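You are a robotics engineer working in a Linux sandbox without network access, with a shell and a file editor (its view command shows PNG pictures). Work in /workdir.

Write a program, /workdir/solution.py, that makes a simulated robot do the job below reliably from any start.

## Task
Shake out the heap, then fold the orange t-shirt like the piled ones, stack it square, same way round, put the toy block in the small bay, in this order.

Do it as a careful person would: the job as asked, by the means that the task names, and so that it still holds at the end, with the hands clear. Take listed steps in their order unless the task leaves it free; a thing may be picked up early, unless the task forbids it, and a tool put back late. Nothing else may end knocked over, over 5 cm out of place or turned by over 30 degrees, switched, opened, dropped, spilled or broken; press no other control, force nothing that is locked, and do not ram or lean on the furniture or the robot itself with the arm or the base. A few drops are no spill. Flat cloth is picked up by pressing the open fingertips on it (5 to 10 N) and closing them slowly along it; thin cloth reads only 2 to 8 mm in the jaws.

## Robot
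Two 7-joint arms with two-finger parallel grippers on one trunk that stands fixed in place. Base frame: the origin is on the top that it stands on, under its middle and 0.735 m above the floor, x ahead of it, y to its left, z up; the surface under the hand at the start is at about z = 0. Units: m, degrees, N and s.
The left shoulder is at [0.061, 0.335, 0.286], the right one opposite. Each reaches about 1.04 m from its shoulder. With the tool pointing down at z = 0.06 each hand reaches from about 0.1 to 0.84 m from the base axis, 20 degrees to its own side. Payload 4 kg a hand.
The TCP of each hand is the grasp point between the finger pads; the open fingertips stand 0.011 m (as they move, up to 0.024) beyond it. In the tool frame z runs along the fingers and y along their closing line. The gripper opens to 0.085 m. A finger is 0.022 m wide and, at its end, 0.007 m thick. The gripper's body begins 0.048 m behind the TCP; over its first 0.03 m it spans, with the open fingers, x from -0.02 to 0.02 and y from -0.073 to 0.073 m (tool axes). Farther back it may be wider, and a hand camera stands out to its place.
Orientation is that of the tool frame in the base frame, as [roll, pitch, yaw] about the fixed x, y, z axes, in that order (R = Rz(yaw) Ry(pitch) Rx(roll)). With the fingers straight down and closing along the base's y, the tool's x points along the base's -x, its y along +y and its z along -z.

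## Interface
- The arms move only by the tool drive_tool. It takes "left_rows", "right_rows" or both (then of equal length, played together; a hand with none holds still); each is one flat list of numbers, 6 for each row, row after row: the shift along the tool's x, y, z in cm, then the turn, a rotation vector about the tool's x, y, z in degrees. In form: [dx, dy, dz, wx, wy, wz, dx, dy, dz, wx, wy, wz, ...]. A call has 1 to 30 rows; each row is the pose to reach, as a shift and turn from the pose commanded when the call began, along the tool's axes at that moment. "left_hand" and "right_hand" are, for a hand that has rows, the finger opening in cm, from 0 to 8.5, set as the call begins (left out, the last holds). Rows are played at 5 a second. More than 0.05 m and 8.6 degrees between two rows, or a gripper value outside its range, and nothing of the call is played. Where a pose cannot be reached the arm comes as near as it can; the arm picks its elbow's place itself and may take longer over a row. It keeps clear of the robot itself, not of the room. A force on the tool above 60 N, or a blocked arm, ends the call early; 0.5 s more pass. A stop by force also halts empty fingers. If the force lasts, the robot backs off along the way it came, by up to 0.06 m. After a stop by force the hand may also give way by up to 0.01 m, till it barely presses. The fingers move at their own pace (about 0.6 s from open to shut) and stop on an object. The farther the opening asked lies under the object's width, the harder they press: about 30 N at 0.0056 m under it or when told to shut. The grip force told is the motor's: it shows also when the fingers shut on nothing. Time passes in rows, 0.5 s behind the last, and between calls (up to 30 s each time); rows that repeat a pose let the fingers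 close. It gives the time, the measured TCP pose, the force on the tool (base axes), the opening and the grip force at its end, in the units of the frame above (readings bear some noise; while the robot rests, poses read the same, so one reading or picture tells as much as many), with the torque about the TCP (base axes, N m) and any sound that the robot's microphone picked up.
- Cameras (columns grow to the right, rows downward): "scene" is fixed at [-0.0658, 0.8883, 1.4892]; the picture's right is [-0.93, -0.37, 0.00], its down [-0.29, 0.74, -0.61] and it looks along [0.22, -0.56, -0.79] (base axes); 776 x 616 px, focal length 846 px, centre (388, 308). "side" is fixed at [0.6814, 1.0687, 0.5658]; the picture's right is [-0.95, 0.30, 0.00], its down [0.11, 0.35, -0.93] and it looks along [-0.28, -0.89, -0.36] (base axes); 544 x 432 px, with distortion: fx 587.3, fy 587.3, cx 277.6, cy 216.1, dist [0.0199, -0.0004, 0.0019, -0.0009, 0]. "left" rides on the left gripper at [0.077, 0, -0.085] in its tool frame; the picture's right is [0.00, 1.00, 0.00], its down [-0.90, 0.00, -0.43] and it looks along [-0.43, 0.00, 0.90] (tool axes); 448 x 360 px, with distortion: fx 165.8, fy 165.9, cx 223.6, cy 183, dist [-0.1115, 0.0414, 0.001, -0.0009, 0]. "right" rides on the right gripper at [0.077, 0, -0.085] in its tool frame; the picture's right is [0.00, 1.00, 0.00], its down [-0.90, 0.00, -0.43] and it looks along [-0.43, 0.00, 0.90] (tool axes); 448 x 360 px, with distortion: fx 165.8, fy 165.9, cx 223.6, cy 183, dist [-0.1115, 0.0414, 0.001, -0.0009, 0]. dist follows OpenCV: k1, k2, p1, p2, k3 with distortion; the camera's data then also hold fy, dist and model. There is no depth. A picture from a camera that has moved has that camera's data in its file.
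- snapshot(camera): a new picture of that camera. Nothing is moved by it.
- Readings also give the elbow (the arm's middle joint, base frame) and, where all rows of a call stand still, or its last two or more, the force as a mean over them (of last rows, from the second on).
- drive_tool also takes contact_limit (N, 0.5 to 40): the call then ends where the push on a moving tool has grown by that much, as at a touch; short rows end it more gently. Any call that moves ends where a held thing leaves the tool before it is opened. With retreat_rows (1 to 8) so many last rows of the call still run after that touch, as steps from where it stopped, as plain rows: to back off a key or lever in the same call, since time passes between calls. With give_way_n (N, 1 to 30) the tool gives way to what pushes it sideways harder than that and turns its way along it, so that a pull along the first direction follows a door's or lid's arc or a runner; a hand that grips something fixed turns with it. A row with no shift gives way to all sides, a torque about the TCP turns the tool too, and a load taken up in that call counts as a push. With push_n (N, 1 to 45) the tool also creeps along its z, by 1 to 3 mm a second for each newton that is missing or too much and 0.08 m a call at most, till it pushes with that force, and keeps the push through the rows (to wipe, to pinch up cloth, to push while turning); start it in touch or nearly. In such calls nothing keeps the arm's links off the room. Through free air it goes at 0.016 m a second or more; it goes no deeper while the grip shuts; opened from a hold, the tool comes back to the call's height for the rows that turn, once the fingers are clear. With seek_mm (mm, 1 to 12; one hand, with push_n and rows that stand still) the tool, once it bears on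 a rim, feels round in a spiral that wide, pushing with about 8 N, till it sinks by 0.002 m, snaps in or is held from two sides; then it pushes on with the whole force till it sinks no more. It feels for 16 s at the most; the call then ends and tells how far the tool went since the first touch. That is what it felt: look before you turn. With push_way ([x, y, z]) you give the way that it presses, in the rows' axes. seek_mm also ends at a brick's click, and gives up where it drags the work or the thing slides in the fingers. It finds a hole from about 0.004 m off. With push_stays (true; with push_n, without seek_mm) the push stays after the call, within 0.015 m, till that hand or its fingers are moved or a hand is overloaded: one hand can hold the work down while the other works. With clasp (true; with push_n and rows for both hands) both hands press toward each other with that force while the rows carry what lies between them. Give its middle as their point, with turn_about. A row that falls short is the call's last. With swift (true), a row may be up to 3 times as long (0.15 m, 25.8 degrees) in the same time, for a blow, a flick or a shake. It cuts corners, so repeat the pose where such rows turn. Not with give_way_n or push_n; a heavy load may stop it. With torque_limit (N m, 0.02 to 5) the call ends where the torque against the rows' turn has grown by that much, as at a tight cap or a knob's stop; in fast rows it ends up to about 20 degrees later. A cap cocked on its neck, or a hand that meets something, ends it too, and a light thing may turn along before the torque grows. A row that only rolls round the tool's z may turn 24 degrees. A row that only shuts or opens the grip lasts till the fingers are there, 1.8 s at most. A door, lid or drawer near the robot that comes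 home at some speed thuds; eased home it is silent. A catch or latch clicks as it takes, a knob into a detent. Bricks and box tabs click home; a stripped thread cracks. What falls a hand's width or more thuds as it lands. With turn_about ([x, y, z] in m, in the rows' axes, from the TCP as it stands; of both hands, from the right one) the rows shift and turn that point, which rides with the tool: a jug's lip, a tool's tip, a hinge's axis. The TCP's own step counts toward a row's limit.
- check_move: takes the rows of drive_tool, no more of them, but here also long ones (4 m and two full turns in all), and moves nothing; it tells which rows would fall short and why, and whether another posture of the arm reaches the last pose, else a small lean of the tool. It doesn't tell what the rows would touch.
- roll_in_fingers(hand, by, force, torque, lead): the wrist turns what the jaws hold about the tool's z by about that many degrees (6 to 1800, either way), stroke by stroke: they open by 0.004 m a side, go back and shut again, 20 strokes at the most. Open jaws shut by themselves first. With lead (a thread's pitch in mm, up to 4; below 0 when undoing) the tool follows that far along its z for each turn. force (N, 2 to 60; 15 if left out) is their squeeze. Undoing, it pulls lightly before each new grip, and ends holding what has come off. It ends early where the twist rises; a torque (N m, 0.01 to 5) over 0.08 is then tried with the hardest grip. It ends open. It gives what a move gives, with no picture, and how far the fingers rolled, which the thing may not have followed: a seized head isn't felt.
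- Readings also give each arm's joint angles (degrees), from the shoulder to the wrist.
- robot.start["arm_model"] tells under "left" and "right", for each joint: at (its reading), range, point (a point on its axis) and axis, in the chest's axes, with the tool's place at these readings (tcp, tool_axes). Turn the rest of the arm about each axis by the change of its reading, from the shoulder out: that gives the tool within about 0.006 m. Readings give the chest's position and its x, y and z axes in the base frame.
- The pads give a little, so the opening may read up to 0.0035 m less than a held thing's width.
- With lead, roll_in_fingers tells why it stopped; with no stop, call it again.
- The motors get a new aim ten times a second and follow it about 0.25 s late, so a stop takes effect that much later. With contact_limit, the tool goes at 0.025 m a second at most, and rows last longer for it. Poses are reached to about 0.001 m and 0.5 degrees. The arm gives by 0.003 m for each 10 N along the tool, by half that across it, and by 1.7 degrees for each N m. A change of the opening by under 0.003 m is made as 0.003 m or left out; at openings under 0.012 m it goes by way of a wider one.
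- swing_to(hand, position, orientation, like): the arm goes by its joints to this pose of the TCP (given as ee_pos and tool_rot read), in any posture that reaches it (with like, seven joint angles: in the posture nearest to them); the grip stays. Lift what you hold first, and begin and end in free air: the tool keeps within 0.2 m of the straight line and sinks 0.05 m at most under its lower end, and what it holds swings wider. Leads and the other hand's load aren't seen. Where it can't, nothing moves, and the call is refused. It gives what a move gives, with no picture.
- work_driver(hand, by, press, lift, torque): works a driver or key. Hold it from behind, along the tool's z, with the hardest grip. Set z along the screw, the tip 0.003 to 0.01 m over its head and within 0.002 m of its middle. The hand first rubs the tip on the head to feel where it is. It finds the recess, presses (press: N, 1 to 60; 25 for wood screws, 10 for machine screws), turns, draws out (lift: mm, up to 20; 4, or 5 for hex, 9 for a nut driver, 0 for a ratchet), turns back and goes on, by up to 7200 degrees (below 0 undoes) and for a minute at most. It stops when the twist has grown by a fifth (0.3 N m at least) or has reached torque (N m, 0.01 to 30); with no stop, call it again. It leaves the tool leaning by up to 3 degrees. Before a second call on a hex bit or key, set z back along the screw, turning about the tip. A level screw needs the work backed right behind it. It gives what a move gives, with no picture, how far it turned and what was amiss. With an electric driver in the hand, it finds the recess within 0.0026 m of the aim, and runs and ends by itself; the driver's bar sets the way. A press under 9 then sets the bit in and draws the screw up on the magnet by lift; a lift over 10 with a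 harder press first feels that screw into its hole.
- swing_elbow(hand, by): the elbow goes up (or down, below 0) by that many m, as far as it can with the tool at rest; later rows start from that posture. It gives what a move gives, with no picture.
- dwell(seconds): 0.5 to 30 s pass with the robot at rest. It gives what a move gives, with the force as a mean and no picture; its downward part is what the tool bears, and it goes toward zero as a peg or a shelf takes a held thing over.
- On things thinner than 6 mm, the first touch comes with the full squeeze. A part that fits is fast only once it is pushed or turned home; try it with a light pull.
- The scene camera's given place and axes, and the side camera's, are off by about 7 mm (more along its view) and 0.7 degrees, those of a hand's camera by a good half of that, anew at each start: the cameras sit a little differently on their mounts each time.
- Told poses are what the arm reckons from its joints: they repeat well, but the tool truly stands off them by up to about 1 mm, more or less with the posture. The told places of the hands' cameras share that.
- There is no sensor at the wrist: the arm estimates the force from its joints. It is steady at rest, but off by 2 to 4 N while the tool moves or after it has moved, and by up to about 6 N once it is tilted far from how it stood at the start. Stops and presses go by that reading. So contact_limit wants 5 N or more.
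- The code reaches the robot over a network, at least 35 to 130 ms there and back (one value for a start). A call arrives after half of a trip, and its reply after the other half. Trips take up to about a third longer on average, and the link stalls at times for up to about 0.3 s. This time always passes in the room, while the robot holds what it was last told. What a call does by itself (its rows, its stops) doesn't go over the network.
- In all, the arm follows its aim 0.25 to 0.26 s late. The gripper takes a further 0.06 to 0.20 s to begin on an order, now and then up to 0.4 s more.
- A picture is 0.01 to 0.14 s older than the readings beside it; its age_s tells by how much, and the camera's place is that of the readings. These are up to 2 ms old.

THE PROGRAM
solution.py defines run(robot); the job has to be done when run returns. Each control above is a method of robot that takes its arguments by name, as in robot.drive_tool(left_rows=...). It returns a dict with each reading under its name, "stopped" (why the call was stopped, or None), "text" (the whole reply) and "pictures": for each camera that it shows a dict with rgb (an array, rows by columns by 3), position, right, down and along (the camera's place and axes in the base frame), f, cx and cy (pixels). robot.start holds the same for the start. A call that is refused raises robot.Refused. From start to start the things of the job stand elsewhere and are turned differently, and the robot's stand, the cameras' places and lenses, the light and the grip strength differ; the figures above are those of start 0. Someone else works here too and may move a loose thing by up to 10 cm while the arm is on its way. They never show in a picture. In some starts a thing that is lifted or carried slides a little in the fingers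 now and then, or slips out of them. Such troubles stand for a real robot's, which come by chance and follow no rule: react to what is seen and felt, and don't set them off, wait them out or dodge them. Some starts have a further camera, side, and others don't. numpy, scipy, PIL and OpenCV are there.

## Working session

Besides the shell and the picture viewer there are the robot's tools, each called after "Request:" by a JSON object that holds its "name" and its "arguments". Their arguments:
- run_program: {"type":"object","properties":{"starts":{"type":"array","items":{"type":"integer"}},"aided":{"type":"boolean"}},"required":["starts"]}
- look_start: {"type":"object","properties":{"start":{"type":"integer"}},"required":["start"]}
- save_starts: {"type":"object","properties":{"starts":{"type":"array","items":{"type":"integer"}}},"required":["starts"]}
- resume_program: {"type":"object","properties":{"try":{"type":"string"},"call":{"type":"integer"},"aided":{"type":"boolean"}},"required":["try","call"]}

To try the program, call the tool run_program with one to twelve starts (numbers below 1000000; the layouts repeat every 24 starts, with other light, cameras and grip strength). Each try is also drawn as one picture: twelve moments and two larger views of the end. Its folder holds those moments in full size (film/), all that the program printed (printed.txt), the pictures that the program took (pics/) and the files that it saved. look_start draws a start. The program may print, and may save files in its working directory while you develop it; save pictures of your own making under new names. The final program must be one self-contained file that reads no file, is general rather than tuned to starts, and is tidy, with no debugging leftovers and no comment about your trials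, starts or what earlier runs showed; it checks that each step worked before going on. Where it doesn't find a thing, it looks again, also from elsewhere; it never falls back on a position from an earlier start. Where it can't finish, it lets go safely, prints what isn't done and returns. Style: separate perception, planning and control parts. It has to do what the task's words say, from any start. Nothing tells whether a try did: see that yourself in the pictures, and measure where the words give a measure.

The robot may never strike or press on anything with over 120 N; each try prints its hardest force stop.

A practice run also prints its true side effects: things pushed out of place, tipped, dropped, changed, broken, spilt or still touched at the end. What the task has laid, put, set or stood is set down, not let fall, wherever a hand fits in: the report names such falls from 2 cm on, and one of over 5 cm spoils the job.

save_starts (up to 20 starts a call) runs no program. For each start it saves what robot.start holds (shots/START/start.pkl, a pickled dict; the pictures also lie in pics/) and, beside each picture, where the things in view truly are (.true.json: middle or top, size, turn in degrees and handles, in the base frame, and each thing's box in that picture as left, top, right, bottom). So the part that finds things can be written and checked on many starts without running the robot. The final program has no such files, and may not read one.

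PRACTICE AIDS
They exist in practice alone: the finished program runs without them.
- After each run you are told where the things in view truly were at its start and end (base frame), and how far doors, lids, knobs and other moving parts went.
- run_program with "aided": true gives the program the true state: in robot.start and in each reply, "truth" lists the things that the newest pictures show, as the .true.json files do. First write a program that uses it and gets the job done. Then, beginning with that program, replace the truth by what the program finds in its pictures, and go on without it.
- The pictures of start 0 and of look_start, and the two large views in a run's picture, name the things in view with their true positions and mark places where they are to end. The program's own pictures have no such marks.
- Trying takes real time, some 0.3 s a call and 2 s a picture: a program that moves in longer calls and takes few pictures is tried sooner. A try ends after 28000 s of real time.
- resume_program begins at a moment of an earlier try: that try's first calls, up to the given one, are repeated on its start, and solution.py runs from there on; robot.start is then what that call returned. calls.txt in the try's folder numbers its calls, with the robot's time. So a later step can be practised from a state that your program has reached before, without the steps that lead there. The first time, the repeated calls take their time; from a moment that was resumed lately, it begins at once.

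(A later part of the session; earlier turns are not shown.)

View /workdir/out/a.png

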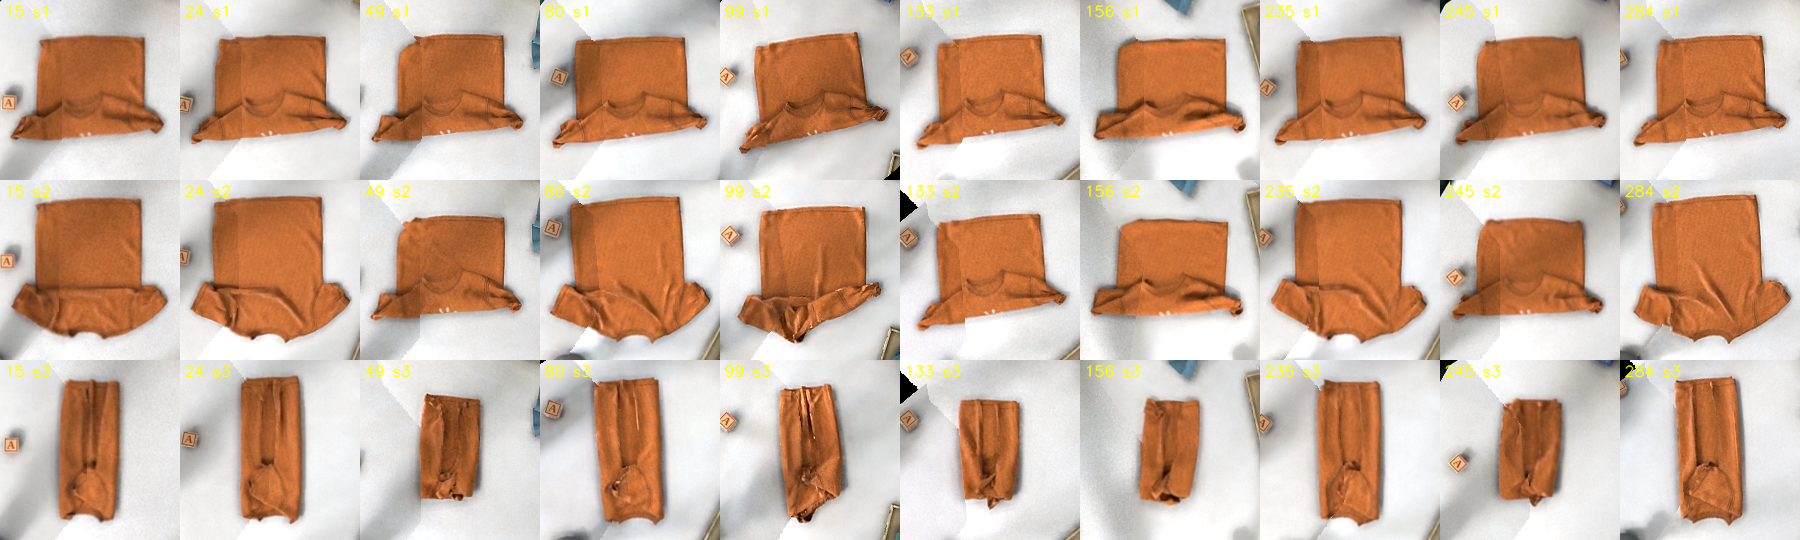

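```bash
cd /workdir && ls && wc -l src/*.py exp/job5.py && cat src/a_head.py src/b_see.py
```

```text
exp
out
pics
runs
shots
solution.py
src
start0
tools
   66 src/a_head.py
  275 src/b_see.py
  354 src/c_plan.py
   80 src/d_ctl.py
  107 exp/job5.py
  882 total
"""Shake out a t-shirt, fold it, stack it on the pile and put the toy block away.

Parts: geometry, perception (pictures -> places), planning (places -> hand paths),
control (paths -> robot calls) and the job itself. Units are m and degrees.
"""
import itertools
import math
from collections import namedtuple

import cv2
import numpy as np
from scipy.spatial.transform import Rotation

HANDS = ("left", "right")
SIDE = {"left": 1, "right": -1}


class Setback(Exception):
    """A step did not work."""


# ---------------------------------------------------------------- geometry

def unit(heading):
    return np.array([math.cos(math.radians(heading)), math.sin(math.radians(heading))])


def heading_of(vector):
    return math.degrees(math.atan2(vector[1], vector[0]))


def wrap(angle):
    return (angle + 180) % 360 - 180


class Frame:
    """A place on the table with a heading: 'ahead' runs along it, 'left' across it."""

    def __init__(self, origin, heading):
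        self.origin, self.heading = np.array(origin[:2], float), heading
        self.axes = np.array([unit(heading), unit(heading + 90)])

    def at(self, ahead, left=0.0):
        return self.origin + ahead * self.axes[0] + left * self.axes[1]

    def local(self, points):
        return (np.asarray(points)[..., :2] - self.origin) @ self.axes.T


class Box(Frame):
    """A rectangle about its middle, 'length' along the heading."""

    def __init__(self, origin, heading, length, width):
        super().__init__(origin, heading)
        self.length, self.width = length, width

    def corners(self):
        return np.array([self.at(a * self.length / 2, b * self.width / 2)
                         for a, b in ((1, 1), (1, -1), (-1, -1), (-1, 1))])

    def facing(self, heading):
        """The same rectangle, described from the side nearest to this heading."""
        quarters = round(wrap(heading - self.heading) / 90)
        size = (self.width, self.length) if quarters % 2 else (self.length, self.width)
        return Box(self.origin, wrap(self.heading + 90 * quarters), *size)


# -------------------------------------------------------------- perception

# Colours as ranges of log(red/green) and log(green/blue), with the table top as white.
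ORANGE = ((0.36, 1.4), (0.36, 1.4))
TEAL = ((-0.9, -0.36), (-0.06, 0.14))
TRAY_WOOD = ((0.04, 0.24), (0.13, 0.45))
BLOCK_WOOD = ((0.14, 0.75), (0.14, 0.45))
TABLE_GREY = ((-0.07, 0.07), (-0.08, 0.09))
PACKETS = (((0.6, 1.4), (-0.1, 0.25)), ((0.03, 0.27), (0.58, 1.3)),
           ((-0.8, -0.35), (0.2, 0.45)), ((-0.6, -0.25), (-0.5, -0.25)))

PILE_TOP, TRAY_RIM, BLOCK_SIZE, PACKET_MIDDLE = 0.047, 0.018, 0.04, 0.03


class View:
    """One picture, balanced to the table's white, to be read at points of the base frame."""

    def __init__(self, picture, opening=None):
        self.camera = picture
        self.position = np.array(picture["position"], float)
        image = cv2.GaussianBlur(picture["rgb"].astype(np.float32), (0, 0), 0.7) + 4
        self.clear = np.ones(image.shape[:2], np.float32)
        if opening is not None:
            row, column = np.indices(self.clear.shape)
            below = row - picture["cy"] - 5
            self.clear[(below > 0) & (abs(column - picture["cx"]) < 22 + 700 * opening + 1.25 * below)] = 0
        pixels = image[self.clear > 0][::7]
        light = pixels.mean(1)
        pale = (np.ptp(pixels, axis=1) < 0.3 * pixels.max(1)) & (light > np.percentile(light, 45))
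        self.image = image / np.median(pixels[pale] if pale.any() else pixels, axis=0)

    def project(self, points):
        camera, ray = self.camera, points - self.position
        depth = np.maximum(ray @ camera["along"], 1e-3)
        x, y = ray @ camera["right"] / depth, ray @ camera["down"] / depth
        k1, k2, p1, p2, k3 = camera.get("dist", np.zeros(5))
        r2 = np.minimum(x * x + y * y, 25)
        gain = 1 + r2 * (k1 + r2 * (k2 + r2 * k3))
        x, y = (x * gain + 2 * p1 * x * y + p2 * (r2 + 2 * x * x),
                y * gain + 2 * p2 * x * y + p1 * (r2 + 2 * y * y))
        return (np.clip(camera["cx"] + camera["f"] * x, -9, 9999).astype(np.float32),
                np.clip(camera["cy"] + camera.get("fy", camera["f"]) * y, -9, 9999).astype(np.float32))


class Grid:
    """Square cells over a box on the table; rows run ahead and columns to the left."""

    def __init__(self, box, cell):
        self.box, self.cell = box, cell
        ahead, left = np.meshgrid(np.arange(-box.length / 2, box.length / 2, cell),
                                  np.arange(-box.width / 2, box.width / 2, cell), indexing="ij")
        self.points = box.origin + np.dstack([ahead, left]) @ box.axes

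    def index(self, points):
        cells = (self.box.local(points) + (self.box.length / 2, self.box.width / 2)) / self.cell
        cells = np.clip(np.rint(cells).astype(int), 0, np.array(self.points.shape[:2]) - 1)
        return cells[..., 0], cells[..., 1]

    def disc(self, radius):
        size = 2 * round(radius / self.cell) + 1
        return cv2.getStructuringElement(cv2.MORPH_ELLIPSE, (size, size))

    def morph(self, mask, operation, radius):
        return cv2.morphologyEx(mask.astype(np.uint8), operation, self.disc(radius)) > 0

    def blobs(self, mask, smallest, largest=10.0):
        """The connected parts of a mask with an area in this range, the largest first."""
        count, labels, stats, _ = cv2.connectedComponentsWithStats(mask.astype(np.uint8))
        areas = stats[:, cv2.CC_STAT_AREA] * self.cell ** 2
        return [labels == k for k in sorted(range(1, count), key=lambda k: -areas[k])
                if smallest <= areas[k] <= largest]

    def outline(self, mask):
        contours, _ = cv2.findContours(mask.astype(np.uint8), cv2.RETR_EXTERNAL, cv2.CHAIN_APPROX_NONE)
        cells = max(contours, key=len)[:, 0]
        return self.points[cells[:, 1], cells[:, 0]]


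class Plan:
    """What a view shows of a level plane, seen from straight above."""

    def __init__(self, view, grid, height):
        u, v = view.project(np.dstack([grid.points, np.full(grid.points.shape[:2], height)]))
        self.seen = cv2.remap(view.clear, u, v, cv2.INTER_LINEAR) > 0.99
        colour = np.log(cv2.remap(view.image, u, v, cv2.INTER_LINEAR, borderValue=(1, 1, 1)))
        self.red, self.yellow = colour[..., 0] - colour[..., 1], colour[..., 1] - colour[..., 2]
        self.light = np.exp(colour.max(2))

    def coloured(self, colour):
        (red_low, red_high), (yellow_low, yellow_high) = colour
        return ((self.red > red_low) & (self.red < red_high)
                & (self.yellow > yellow_low) & (self.yellow < yellow_high) & (self.light > 0.1))

    def bare(self):
        return self.coloured(TABLE_GREY) & (self.light > 0.42)


TABLE_GRID = Grid(Box((0.45, 0), 0, 1.2, 1.9), 0.004)


def agreed(plans, masks):
    """The cells that are set in every plan that sees them: tall things lose their smear."""
    seen = np.any([plan.seen for plan in plans], axis=0)
    return seen & np.all([mask | ~plan.seen for plan, mask in zip(plans, masks)], axis=0)


def bounding_box(points):
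    middle, size, angle = cv2.minAreaRect(points.astype(np.float32))
    return Box(middle, angle, *size)


def edge(points, frame, start, end):
    """The line (offset, slope) that bounds the points ahead of the frame, over a stretch across it."""
    ahead, left = frame.local(points).T
    stations = np.linspace(start, end, 13)
    near = [ahead[abs(left - station) < 0.004] for station in stations]
    if sum(len(part) > 0 for part in near) < 7:
        raise Setback("an edge is not in sight")
    across, reach = np.array([(station, part.max()) for station, part in zip(stations, near) if len(part)]).T
    first, second = np.triu_indices(len(across), 3)
    slope = np.median((reach[second] - reach[first]) / (across[second] - across[first]))
    return np.median(reach - slope * across), slope


def fitted_box(points, heading):
    """The rectangle through the middle stretches of an outline's four sides."""
    box = bounding_box(points).facing(heading)
    for _ in range(2):
        spans = (0.36 * box.width, 0.36 * box.length) * 2
        sides = [edge(points, Frame(box.origin, box.heading + 90 * k), -span, span) for k, span in enumerate(spans)]
        (front, left, back, right), slopes = np.array(sides).T
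        turn = math.degrees(math.atan(np.average(slopes, weights=np.square(spans))))
        box = Box(box.at((front - back) / 2, (left - right) / 2), box.heading - turn, front + back, left + right)
    return box


def find_back_wall(views):
    """The row of packets along the back wall, as a frame that faces the wall."""
    spots = []
    for view in views:
        plan = Plan(view, TABLE_GRID, PACKET_MIDDLE)
        for colour in PACKETS:
            mask = TABLE_GRID.morph(plan.coloured(colour) & (plan.light > 0.3), cv2.MORPH_OPEN, 0.008)
            spots += [TABLE_GRID.points[blob].mean(0) for blob in TABLE_GRID.blobs(mask, 0.0009, 0.009)]
    spots = np.array([spot for spot in spots if spot[0] > 0.25])
    best = spots[:0]
    for one, other in itertools.combinations(spots, 2):
        if np.linalg.norm(one - other) > 0.15:
            row = spots[abs(Frame(one, heading_of(other - one)).local(spots)[:, 1]) < 0.02]
            best = max(best, row, key=len)
    if len(best) < 3:
        return None
    normal = np.linalg.svd(best - best.mean(0))[2][1]
    return Frame(best.mean(0), heading_of(normal * np.sign(normal @ best.mean(0))))


def spot_cloth(views):
    """Roughly where the orange shirt is, even if it is partly hidden."""
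    spots = [TABLE_GRID.points[blob].mean(0) for view in views
             for blob in TABLE_GRID.blobs(Plan(view, TABLE_GRID, 0.04).coloured(ORANGE), 0.008)[:1]]
    return np.median(spots, axis=0) if spots else None


def find_cloth(views, grid, height):
    """The cells that the orange shirt covers."""
    plans = [Plan(view, grid, height) for view in views]
    mask = grid.morph(agreed(plans, [plan.coloured(ORANGE) for plan in plans]), cv2.MORPH_CLOSE, 0.004)
    blobs = grid.blobs(mask, 0.012)
    return blobs[0] if blobs else None


def collar_strength(view, box, height):
    """How much seam shows in the middle of the box's front end."""
    grid = Grid(Box(box.at(box.length / 2 - 0.045), box.heading, 0.05, 0.09), 0.002)
    light = np.log(Plan(view, grid, height).light)
    return np.abs(cv2.GaussianBlur(light, (0, 0), 1) - cv2.GaussianBlur(light, (0, 0), 4)).mean()


def find_pile(views):
    """The top shirt of the pile, heading for its collar, and the tray, heading the same way."""
    found = []
    for view in views:
        plan = Plan(view, TABLE_GRID, PILE_TOP)
        for blob in TABLE_GRID.blobs(plan.coloured(TEAL) & plan.seen, 0.02, 0.07):
            rim = TABLE_GRID.morph(blob, cv2.MORPH_DILATE, 0.05) & ~blob
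            whole = plan.seen[TABLE_GRID.morph(blob, cv2.MORPH_DILATE, 0.008)].all()
            if whole and plan.coloured(TRAY_WOOD)[rim].mean() > 0.2:
                middle = TABLE_GRID.points[blob].mean(0)
                found.append((np.linalg.norm(view.position[:2] - middle), view, middle))
    if not found:
        return None
    _, view, middle = min(found, key=lambda item: item[0])
    grid = Grid(Box(middle, 0, 0.6, 0.6), 0.002)
    points = grid.outline(grid.blobs(Plan(view, grid, PILE_TOP - 0.008).coloured(TEAL), 0)[0])
    rough = bounding_box(points)
    pile = fitted_box(points, rough.heading + (0 if rough.length > rough.width else 90))
    pile = max(pile, pile.facing(pile.heading + 180), key=lambda box: collar_strength(view, box, PILE_TOP))
    plan = Plan(view, grid, TRAY_RIM)
    mask = grid.morph(plan.coloured(TRAY_WOOD) | plan.coloured(TEAL), cv2.MORPH_CLOSE, 0.012)
    mask = grid.blobs(grid.morph(mask, cv2.MORPH_OPEN, 0.01), 0)[0]
    return pile, fitted_box(grid.outline(mask), pile.heading)


def find_block(views, wall):
    """The toy block's top face, from the view that looks down on it most steeply."""
    found = []
    for view in views:
        plan = Plan(view, TABLE_GRID, BLOCK_SIZE)
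        mask = TABLE_GRID.morph(plan.coloured(BLOCK_WOOD) & plan.seen, cv2.MORPH_OPEN, 0.008)
        for blob in TABLE_GRID.blobs(mask, 0.0009, 0.005):
            middle = TABLE_GRID.points[blob].mean(0)
            rim = TABLE_GRID.morph(blob, cv2.MORPH_DILATE, 0.03) & ~TABLE_GRID.morph(blob, cv2.MORPH_DILATE, 0.012)
            lettered = np.percentile(plan.red[blob], 90) > 0.29
            if lettered and plan.bare()[rim].mean() > 0.55 and wall.local(middle)[0] < -0.08:
                offset = view.position[:2] - middle
                found.append((np.linalg.norm(offset) / view.position[2], view, middle))
    if not found:
        return None
    _, view, middle = min(found, key=lambda item: item[0])
    grid = Grid(Box(middle, 0, 0.14, 0.14), 0.001)
    mask = grid.morph(Plan(view, grid, BLOCK_SIZE).coloured(BLOCK_WOOD), cv2.MORPH_OPEN, 0.003)
    return bounding_box(grid.outline(grid.blobs(mask, 0)[0]))


def free_room(views, cloth, solids):
    """For each cell of the table, how far it is to the nearest thing that is not the shirt."""
    plans = [Plan(view, TABLE_GRID, 0.0) for view in views]
    taken = agreed(plans, [~plan.bare() & ~plan.coloured(ORANGE) for plan in plans])
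    taken &= ~TABLE_GRID.morph(cloth, cv2.MORPH_DILATE, 0.03)
    taken = TABLE_GRID.morph(taken, cv2.MORPH_OPEN, 0.008)
    for box in solids:
        taken |= (abs(box.local(TABLE_GRID.points)) < (box.length / 2, box.width / 2)).all(2)
    return cv2.distanceTransform((~taken).astype(np.uint8), cv2.DIST_L2, 5) * TABLE_GRID.cell


def cloth_outline(views, near, height):
    grid = Grid(Box(near, 0, 0.84, 0.84), 0.002)
    mask = find_cloth(views, grid, height)
    if mask is None:
        raise Setback("the shirt is not in sight")
    return grid.outline(mask)


class Spread:
    """A shirt that lies spread out. Its frame stands mid-hem and heads from the collar to the hem."""

    def __init__(self, outline, heading):
        self.outline = outline
        reach = Frame((0, 0), heading).local(outline)
        lower = reach[reach[:, 0] > reach[:, 0].max() - 0.15, 1]
        frame = Frame(Frame((0, 0), heading).at(reach[:, 0].max(), (lower.min() + lower.max()) / 2), heading)
        for _ in range(3):
            hem, hem_slope = edge(outline, frame, -0.11, 0.11)
            left, left_slope = edge(outline, Frame(frame.origin, frame.heading + 90), 0.04, 0.16)
            right, right_slope = edge(outline, Frame(frame.origin, frame.heading - 90), -0.16, -0.04)
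            left, right = left + 0.1 * left_slope, right - 0.1 * right_slope
            turn = math.degrees(math.atan((2 * hem_slope + left_slope + right_slope) / 4))
            frame = Frame(frame.at(hem, (left - right) / 2), frame.heading - turn)
        self.frame, self.width = frame, left + right
        self.local = frame.local(outline)
        back, slope = edge(outline, Frame(frame.origin, frame.heading + 180), -0.11, 0.11)
        self.length = back
        self.top = Frame(frame.at(-back), frame.heading - math.degrees(math.atan(slope)))

    def side(self, sign, ahead):
        """How far the outline reaches to one side at this place along the shirt."""
        near = self.local[abs(self.local[:, 0] - ahead) < 0.006, 1] * sign
        return near.max() if len(near) else self.width / 2

    def cuff(self, sign):
        """The outer end of a sleeve, in the shirt's frame."""
        reach = self.local[:, 1] * sign
        return np.array([self.local[reach > reach.max() - 0.015, 0].mean(), sign * reach.max()])
```

```bash
cd /workdir && cat src/c_plan.py
```

```text
# ---------------------------------------------------------------- planning

# A pose is (x, y, z, heading, lean x, lean y): the lowest point of the shut fingertips, the side
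# that the hand's camera is on, and how far the fingers point off the vertical in x and y.
SHOULDER = {"left": np.array([0.061, 0.335, 0.286]), "right": np.array([0.061, -0.335, 0.286])}
UPPER_ARM, FOREARM, WRIST_TO_TIP, TCP_TO_TIP = 0.4208, 0.3143, 0.3335, 0.024
HAND_BALLS = np.array([(0, 0, -0.03, 0.018), (0, 0, -0.105, 0.05), (0, 0, -0.165, 0.045), (0, 0, -0.225, 0.045),
                       (0, 0, -0.28, 0.047), (0.085, 0, -0.122, 0.028), (0.06, 0, -0.185, 0.04),
                       (0, 0, -WRIST_TO_TIP, 0.058)])
RADII = np.r_[HAND_BALLS[:, 3], 0.045, 0.045, 0.045, 0.06, 0.047, 0.047, 0.047, 0.047]
STAND_BALLS = np.array([(0, 0, 0.03, 0.06), (0, 0.04, 0.08, 0.05), (0, -0.04, 0.08, 0.05)]
                       + [(0, 0, z, 0.035) for z in np.arange(0.15, 0.8, 0.07)]
                       + [(0.061, y, z, 0.05) for y in (0.335, -0.335) for z in (0.05, 0.13, 0.21, 0.29)])
SHELF_DEPTH, SHELF_UNDERSIDE = 0.185, 0.42
LEANS = np.array(list(itertools.product(range(-60, 61, 10), repeat=2)), float)
LEANS = LEANS[np.linalg.norm(LEANS, axis=1) <= 66]

Way = namedtuple("Way", "place z heading lean level", defaults=((0, 0), 0))
Way.__doc__ = "A pose to pass with the lean it would like; 'level' is how much the fingertips' tilt to each other matters."
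Beat = namedtuple("Beat", "ways grip pace", defaults=(None, 0.045))
Beat.__doc__ = "A way for each hand, the finger opening set as it begins, and the length of a row."
SWIFT, PRESS = 0.14, -0.002


def tool_axes(poses):
    flat = poses.reshape(-1, 6)
    yaw = np.radians(flat[:, 3])
    upright = np.zeros((len(flat), 3, 3))
    upright[:, 0, 0], upright[:, 1, 0] = np.cos(yaw), np.sin(yaw)
    upright[:, 0, 1], upright[:, 1, 1], upright[:, 2, 2] = np.sin(yaw), -np.cos(yaw), -1
    lean = Rotation.from_rotvec(np.c_[flat[:, 5], -flat[:, 4], np.zeros(len(flat))], degrees=True)
    return (lean.as_matrix() @ upright).reshape(poses.shape[:-1] + (3, 3))


def fingertip(poses, axes):
    lift = 0.011 * abs(axes[..., 2, 0]) + 0.004 * abs(axes[..., 2, 1])
    return poses[..., :3] + lift[..., None] * (0, 0, 1)


def normalised(vectors):
    return vectors / np.maximum(np.linalg.norm(vectors, axis=-1, keepdims=True), 1e-9)


def gaps(balls, radii, others, other_radii):
    """The least distance between two sets of balls."""
    squares = ((balls ** 2).sum(-1)[..., :, None] + (others ** 2).sum(-1)[..., None, :]
               - 2 * balls @ np.swapaxes(others, -1, -2))
    return (np.sqrt(np.maximum(squares, 0)) - (radii[:, None] + other_radii)).min((-1, -2))


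def penalty(shortfall):
    return (np.maximum(shortfall, 0) / 0.005) ** 2


class Room:
    """What the arms keep clear of: the back wall with its shelf, the side wall, the stand and loose things."""

    def __init__(self, wall, reached):
        self.wall, self.things = wall, {}
        self.side_wall = wall.local(SHOULDER["right"])[1] - 0.09
        self.widen(reached, 0.1)

    def widen(self, points, spare):
        """The side wall is at least this far beyond things that stand in the room."""
        self.side_wall = min(self.side_wall, self.wall.local(points)[..., 1].min() - spare)

    def posture(self, hand, poses):
        """The balls that fill the arm in these poses, elbow up, and how hard each pose is to take."""
        axes = tool_axes(poses)
        grip = fingertip(poses, axes)[..., None, :] + HAND_BALLS[:, :3] @ np.swapaxes(axes, -1, -2)
        shoulder, wrist = SHOULDER[hand], grip[..., -1, :]
        span = np.linalg.norm(wrist - shoulder, axis=-1)
        toward = normalised(wrist - shoulder)
        held = np.clip(span, 0.243, UPPER_ARM + FOREARM - 1e-3)[..., None]
        along = (UPPER_ARM ** 2 - FOREARM ** 2 + held ** 2) / (2 * held)
        across = normalised(np.cross((0, 0, 1), toward))
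        elbow = shoulder + along * toward + np.sqrt(UPPER_ARM ** 2 - along ** 2) * np.cross(toward, across)
        links = [wrist + (elbow - wrist) * t for t in (0.25, 0.5, 0.75, 1)]
        links += [elbow + (shoulder - elbow) * t for t in (0.2, 0.4, 0.6, 0.8)]
        balls = np.concatenate([grip, np.stack(links, -2)], -2).astype(np.float32)

        forearm = normalised(wrist - elbow)
        bend = np.degrees(np.arccos(np.clip((forearm * axes[..., 2]).sum(-1), -1, 1)))
        hinge = np.cross(forearm, axes[..., 2])
        hinge = hinge * np.sign((hinge * across).sum(-1))[..., None] + 0.1 * across
        roll = np.degrees(np.arctan2(abs((hinge * axes[..., 0]).sum(-1)), -(hinge * axes[..., 1]).sum(-1)))
        bearing = np.degrees(np.arctan2(toward[..., 1], toward[..., 0]))
        overhead = ((elbow - shoulder) * np.cross(across, (0, 0, 1))).sum(-1)
        strain = (penalty(span - 0.712) + penalty(0.275 - span) + penalty((bend - 108) / 500)
                  + penalty((roll - 155) / 700) + penalty((abs(poses[..., 3] - bearing) - 155) / 1500)
                  + penalty((0.05 - overhead) / 15))

        ahead, left = np.moveaxis(self.wall.local(balls), -1, 0)
        height = balls[..., 2]
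        shelf = np.hypot(np.maximum(-SHELF_DEPTH - ahead, 0), np.maximum(SHELF_UNDERSIDE - height, 0))
        strain += 2 * penalty((0.015 + RADII - shelf).max(-1)) + penalty((ahead + RADII + 0.035).max(-1))
        strain += 2 * penalty((self.side_wall + RADII - left).max(-1))
        strain += penalty((0.015 + RADII - height)[..., 1:].max(-1))
        fixed = np.vstack([STAND_BALLS, *self.things.values()]).astype(np.float32)
        count = len(HAND_BALLS)
        return balls, strain + penalty(0.012 - gaps(balls[..., :count, :], RADII[:count], fixed[:, :3], fixed[:, 3]))


def cheapest_chain(costs, leans):
    """One lean for each way, so that their costs and the changes between them add up to the least."""
    total, back = costs[0], []
    for before, after, cost in zip(leans, leans[1:], costs[1:]):
        change = (before ** 2).sum(1)[:, None] + (after ** 2).sum(1) - 2 * before @ after.T
        steps = total[:, None] + change / 22 ** 2
        back.append(steps.argmin(0))
        total = steps.min(0) + cost
    chain = [total.argmin()]
    for choice in reversed(back):
        chain.append(choice[chain[-1]])
    return np.array(chain[::-1]), total.min()


def choose_leans(room, ways, start=None):
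    """Poses for both hands' lists of ways, with their cost and the worst strain on the way."""
    poses, balls, strain, wish = {}, {}, {}, {}
    for hand in HANDS:
        wanted = np.array([(*way.place, way.z, way.heading, *way.lean) for way in ways[hand]])
        poses[hand] = np.repeat(wanted[:, None], len(LEANS), 1)
        poses[hand][..., 4:] += LEANS @ np.array([Frame((0, 0), way.heading).axes for way in ways[hand]])
        balls[hand], strain[hand] = room.posture(hand, poses[hand])
        wish[hand] = (LEANS ** 2).sum(1) / 35 ** 2 + np.outer([way.level for way in ways[hand]], (LEANS[:, 1] / 10) ** 2)
        if start:
            wish[hand][0] += ((poses[hand][0, :, 4:] - start[hand][4:]) ** 2).sum(1) / 22 ** 2
    every, radii, results = np.arange(len(ways["left"])), RADII.astype(np.float32), []
    for first, second in (HANDS, HANDS[::-1]):
        chain = {first: cheapest_chain(strain[first] + wish[first], poses[first][..., 4:])[0]}
        own = {}
        for hand, other in ((second, first), (first, second), (second, first)):
            near = penalty(0.02 - gaps(balls[hand], radii, balls[other][every, chain[other]][:, None], radii))
            chain[hand], total = cheapest_chain(strain[hand] + wish[hand] + near, poses[hand][..., 4:])
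            meeting = near[every, chain[hand]]
            own[hand] = total - meeting.sum()
        worst = (meeting + sum(strain[hand][every, chain[hand]] for hand in HANDS)).max()
        results.append((sum(own.values()) + meeting.sum(), worst,
                        {hand: poses[hand][every, chain[hand]] for hand in HANDS}))
        if meeting.sum() == 0:
            break
    return min(results, key=lambda result: result[0])


def subdivided(beats, start):
    """The beats, cut so short that the arms are clear between them if they are clear at each."""
    last = {hand: Way(pose[:2], pose[2], pose[3], pose[4:]) for hand, pose in start.items()}
    for beat in beats:
        ways = {**last, **beat.ways}
        ends = {hand: [np.r_[way.place, way.z, way.heading, way.lean] for way in (last[hand], ways[hand])]
                for hand in HANDS}
        length = max(max(np.linalg.norm((b - a)[:3]) / 0.09, abs(b - a)[3] / 40) for a, b in ends.values())
        count = 1 if beat.pace == SWIFT else max(1, math.ceil(length))
        for k in range(1, count):
            between = {hand: a + (b - a) * k / count for hand, (a, b) in ends.items()}
            yield Beat({hand: Way(p[:2], p[2], p[3], p[4:]) for hand, p in between.items()},
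                       beat.grip if k == 1 else None, beat.pace)
        yield Beat(ways, beat.grip if count == 1 else None, beat.pace)
        last = ways


def plan_motion(room, choices, start):
    """Of several lists of beats, the easiest one, with a pose in the place of each way."""
    results = []
    for rank, beats in enumerate(choices):
        beats = list(subdivided(beats, start))
        cost, worst, poses = choose_leans(room, {hand: [beat.ways[hand] for beat in beats] for hand in HANDS}, start)
        motion = [beat._replace(ways={hand: poses[hand][k] for hand in HANDS}) for k, beat in enumerate(beats)]
        results.append((cost + 2 * rank, worst, motion))
    return min(results, key=lambda result: result[0])[1:]


def both(make, grip=None, pace=0.045):
    """A beat whose ways differ only by the side, +1 for the left hand and -1 for the right."""
    return Beat({hand: make(SIDE[hand]) for hand in HANDS}, grip, pace)


def pinch(ways, opening, hover=0.07):
    """Come down on the cloth with open fingers and shut them."""
    def above(rise):
        return {hand: way._replace(z=way.z + rise, level=40 if rise < 0.02 else 0) for hand, way in ways.items()}
    return [Beat(above(hover), opening), Beat(above(0.025)), Beat(above(0.007)), Beat(above(0)), Beat(above(0), 0)]


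def overview(middle, heading, height=0.33):
    """Both cameras over a place, each on its own side."""
    frame = Frame(middle, heading)
    return [both(lambda s: Way(frame.at(0, s * 0.115), height, heading + 90 * s, -8 * s * frame.axes[1]), 0.02)]


def shake_out(cuffs, laid):
    """Take the heap by its sleeves, stretch and shake it, and draw it out on the table, chest down."""
    across = heading_of(cuffs["left"] - cuffs["right"])
    outward = unit(across - 47)
    ways = {"left": Way(cuffs["left"], PRESS, across - 41, -15 * outward),
            "right": Way(cuffs["right"], PRESS, across - 114, 20 * unit(across - 114))}
    beside = {hand: way._replace(place=way.place + 0.03 * SIDE[hand] * outward) for hand, way in ways.items()}
    beats = [Beat({hand: way._replace(z=0.14) for hand, way in beside.items()}),
             Beat({hand: way._replace(z=0.065) for hand, way in beside.items()})]
    beats += pinch(ways, 0.038, hover=0.045)
    beats.append(Beat({hand: way._replace(z=0.05) for hand, way in ways.items()}))
    return beats + hang_and_lay(laid)


def hang_and_lay(laid):
    frame = Frame(laid.at(-0.125, 0.03), laid.heading + 4)

    def held(ahead, z, lean, half=0.225, grip=None, pace=0.045):
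        return both(lambda s: Way(frame.at(ahead, s * half), z, frame.heading + (70 if s > 0 else -90),
                                  lean * frame.axes[0]), grip, pace)
    shake = [(-0.03, 0.43), (-0.1, 0.35), (-0.03, 0.43), (-0.08, 0.36), (0.0, 0.35),
             (0.06, 0.335), (0.11, 0.32), (0.14, 0.305), (0.14, 0.305)]
    return ([held(0.0, 0.18, 15, half=0.17), held(-0.07, 0.38, 15)]
            + [held(ahead, z, 20, pace=SWIFT) for ahead, z in shake]
            + [held(-0.12, 0.036, 5), held(-0.16, 0.011, 0), held(-0.16, 0.012, 0, grip=0.04), held(-0.16, 0.013, 0),
               held(-0.16, 0.010, 0, half=0.265), held(-0.16, 0.07, 0, half=0.265)])


def arc(start, end, z_start, z_end, rise, count=6):
    """Places and heights on a half ellipse."""
    turns = np.linspace(0, math.pi, count + 1)[1:]
    return [(start + (end - start) * (1 - math.cos(turn)) / 2,
             z_start + (z_end - z_start) * turn / math.pi + rise * math.sin(turn)) for turn in turns]


def turn_over(grips, ends, headings, press, land, rise, stroke, tilt=0, end_lean=15):
    """Pinch an edge with both hands, swing it over to the ends, and stroke it flat while letting go."""
    onward = normalised(sum(ends[hand] - grips[hand] for hand in HANDS))
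    beats = pinch({hand: Way(grips[hand], press, headings[hand], tilt * onward) for hand in HANDS}, 0.035)
    paths = {hand: arc(grips[hand], ends[hand], press + 0.006, land, rise[hand]) for hand in HANDS}
    for k, lean in enumerate(np.linspace(tilt + 5, -end_lean, 6)):
        beats.append(Beat({hand: Way(*paths[hand][k], headings[hand], lean * onward) for hand in HANDS}))
    for k, (length, lift) in enumerate(stroke):
        beats.append(Beat({hand: Way(ends[hand] + length * onward, land + lift, headings[hand], -end_lean * onward,
                                     level=0.5 if lift < 0.02 else 0) for hand in HANDS}, 0.02 if k == 0 else None, 0.03))
    return beats


SHOULDER_LENGTH, BODY_WIDTH, FOLD_WIDTH = 0.405, 0.315, 0.18
TUNE = dict(flap_half=0.085, flap_drag=0.015, flap_stroke=((0, 0), (0.002, 0), (0.03, 0.004), (0.045, 0.05)),
            side_slack=0.016, side_stroke=((0, 0), (0.002, 0), (0.02, 0.004), (0.035, 0.05)), side_lean=25,
            half_stroke=((0, 0), (0.002, 0), (0.025, 0.004), (0.04, 0.05)), half_over=0.008,
            carry_tilt=20, carry_back=0.035, carry_open=0.032, carry_in=0.006, carry_press=0.0, carry_land=0.006,
            carry_stroke=((0, 0), (0.002, 0), (0.025, 0.002), (0.035, 0.05)))


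def crosswise(heading):
    """The hands' headings with which their fingers close along a heading."""
    return [{"left": heading + left, "right": heading + right} for left, right in ((90, -90), (-90, -90), (90, 90))]


def open_collar(shirt, crease, press):
    """Turn back the shoulders, which lie folded over the crease onto the shirt's back."""
    flat = {hand: shirt.at(-SHOULDER_LENGTH, SIDE[hand] * TUNE["flap_half"]) for hand in HANDS}
    grips = {hand: crease.at(*(crease.local(flat[hand]) * (-1, 1) - (0.024, 0))) for hand in HANDS}
    ends = {hand: flat[hand] + (0.012 - TUNE["flap_drag"]) * shirt.axes[0] for hand in HANDS}
    rise = {hand: 0.3 * np.linalg.norm(ends[hand] - grips[hand]) for hand in HANDS}
    return [turn_over(grips, ends, headings, press, 0.005, rise, TUNE["flap_stroke"], end_lean=10)
            for headings in crosswise(shirt.heading)]


def fold_side(shirt, sign, hem_reach, cuff):
    """Fold one side with its sleeve over the back; either hand may take the hem."""
    choices = []
    for order in (HANDS, HANDS[::-1]):
        edges = dict(zip(order, ((-0.022, hem_reach), (cuff[0], abs(cuff[1])))))
        grips = {hand: shirt.at(ahead, sign * (reach - 0.004)) for hand, (ahead, reach) in edges.items()}
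        ends = {hand: shirt.at(ahead, sign * (FOLD_WIDTH - reach + TUNE["side_slack"]))
                for hand, (ahead, reach) in edges.items()}
        rise = {hand: 0.62 * (reach - FOLD_WIDTH / 2) for hand, (_, reach) in edges.items()}
        for turn in (0, -25, 25):
            headings = {order[0]: shirt.heading, order[1]: shirt.heading + turn}
            choices.append(turn_over(grips, ends, headings, PRESS, 0.007, rise, TUNE["side_stroke"],
                                     end_lean=TUNE["side_lean"]))
    return choices


def fold_in_half(strip, shoulders):
    """Bring the shoulders of the strip over onto its hem."""
    grips = {hand: strip.at(shoulders[hand][0] + 0.006, shoulders[hand][1]) for hand in HANDS}
    ends = {hand: strip.at(strip.length / 2 + TUNE["half_over"] - 0.016, shoulders[hand][1]) for hand in HANDS}
    return [turn_over(grips, ends, headings, PRESS + 0.001, 0.014, dict.fromkeys(HANDS, 0.14),
                      TUNE["half_stroke"], tilt=7, end_lean=15) for headings in crosswise(strip.heading)]


def stack(packet, edges, pile):
    """Take the folded shirt by both sides at the collar end, carry it hanging and lay it out on the pile."""
    ahead = packet.length / 2 - TUNE["carry_back"]
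    hang = packet.length / 2 + ahead
    tilt = TUNE["carry_tilt"]

    def held(frame, back, z, lean, out=0.0, grip=None, pace=0.04):
        return both(lambda s: Way(frame.at(ahead - back, s * (edges[s] - TUNE["carry_in"] + out)), z, frame.heading,
                                  lean * frame.axes[0] - s * tilt * frame.axes[1]), grip, pace)
    low = TUNE["carry_press"] + 0.5 * TUNE["carry_open"] * math.sin(math.radians(tilt))
    beats = pinch(held(packet, 0, low, 0).ways, TUNE["carry_open"])
    for turn in (15, 35, 55, 75):
        rise = math.radians(turn)
        beats.append(held(packet, hang * (1 - math.cos(rise)), low + hang * math.sin(rise), turn * 0.45))
    beats += [held(packet, 0.85 * hang, PILE_TOP + hang + 0.05, 35), held(pile, hang, PILE_TOP + hang + 0.05, 35)]
    land = PILE_TOP + TUNE["carry_land"]
    for turn in (85, 70, 55, 40, 25, 12, 0):
        rise = math.radians(turn)
        beats.append(held(pile, hang * (1 - math.cos(rise)), land + (hang - 0.01) * math.sin(rise), turn * 0.4, pace=0.03))
    for k, (length, lift) in enumerate(TUNE["carry_stroke"]):
        beats.append(held(pile, 0, land + lift, 0, length, 0.03 if k == 0 else None, 0.03))
    return [beats]


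def key_cost(room, choices):
    """The cost of the easiest of these motions, judged by a few of its beats."""
    costs = []
    for beats in choices:
        keys = [beat for k, beat in enumerate(beats) if k > 0 and (beat.grip is not None or k % 2 == 0)]
        costs.append(choose_leans(room, {hand: [beat.ways[hand] for beat in keys] for hand in HANDS})[0])
    return min(costs)


def choose_work_place(room, clearance):
    """Where to lay the shirt: on bare table, and where the two arms get through every fold with ease."""
    half = BODY_WIDTH / 2
    rim = np.array([(ahead, s * left) for s in (1, -1) for ahead, left in (
        (0.02, 0), (0.02, 0.08), (0.02, half), (-0.07, half), (-0.14, half), (-0.21, half), (-0.27, 0.2),
        (-0.28, 0.25), (-0.34, 0.245), (-0.4, 0.16), (-0.44, 0.08), (-0.44, 0))])
    tracks = np.array([(ahead, left) for ahead in np.arange(-0.4, 0, 0.04) for left in (-0.12, -0.04, 0.04, 0.12)])

    def crowding(shirt):
        spare = clearance[TABLE_GRID.index(shirt.origin + np.vstack([rim, tracks]) @ shirt.axes)]
        return (np.maximum(0.05 - spare, 0) ** 2).sum() / 0.008 ** 2 + 100 * (spare == 0).sum()

    def effort(shirt):
        strip = Box(shirt.at(-0.21), shirt.heading, 0.42, FOLD_WIDTH)
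        steps = [[hang_and_lay(shirt)], open_collar(shirt, Frame(shirt.at(-0.285), shirt.heading), 0),
                 fold_in_half(strip, {hand: (-0.2, 0.07 * SIDE[hand]) for hand in HANDS})]
        steps += [fold_side(shirt, sign, half, (-0.33, 0.235))[::3] for sign in (1, -1)]
        return crowding(shirt) + sum(key_cost(room, choices) for choices in steps)

    def shirt_at(place):
        return Frame(Frame(place[:2], place[2]).at(0.21), place[2])
    places = np.array(list(itertools.product(np.arange(0.28, 0.57, 0.02), np.arange(-0.2, 0.45, 0.02), range(-30, 61, 6))))
    crowded = np.array([crowding(shirt_at(place)) for place in places])
    tried = []
    for k in np.argsort(crowded + np.abs(places - (0.44, 0, 20)) @ (10, 3, 0.02)):
        if len(tried) == 30:
            break
        if all(np.linalg.norm((places[k] - place) / (0.05, 0.06, 14)) > 1 for _, place in tried):
            tried.append((effort(shirt_at(places[k])), places[k]))
    cost, place = min(tried, key=lambda item: item[0])
    for step in np.vstack([np.diag((0.02, 0.025, 6)), -np.diag((0.02, 0.025, 6))] * 2):
        cost, place = min((cost, place), (effort(shirt_at(place + step)), place + step), key=lambda item: item[0])
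    return shirt_at(place), cost
```

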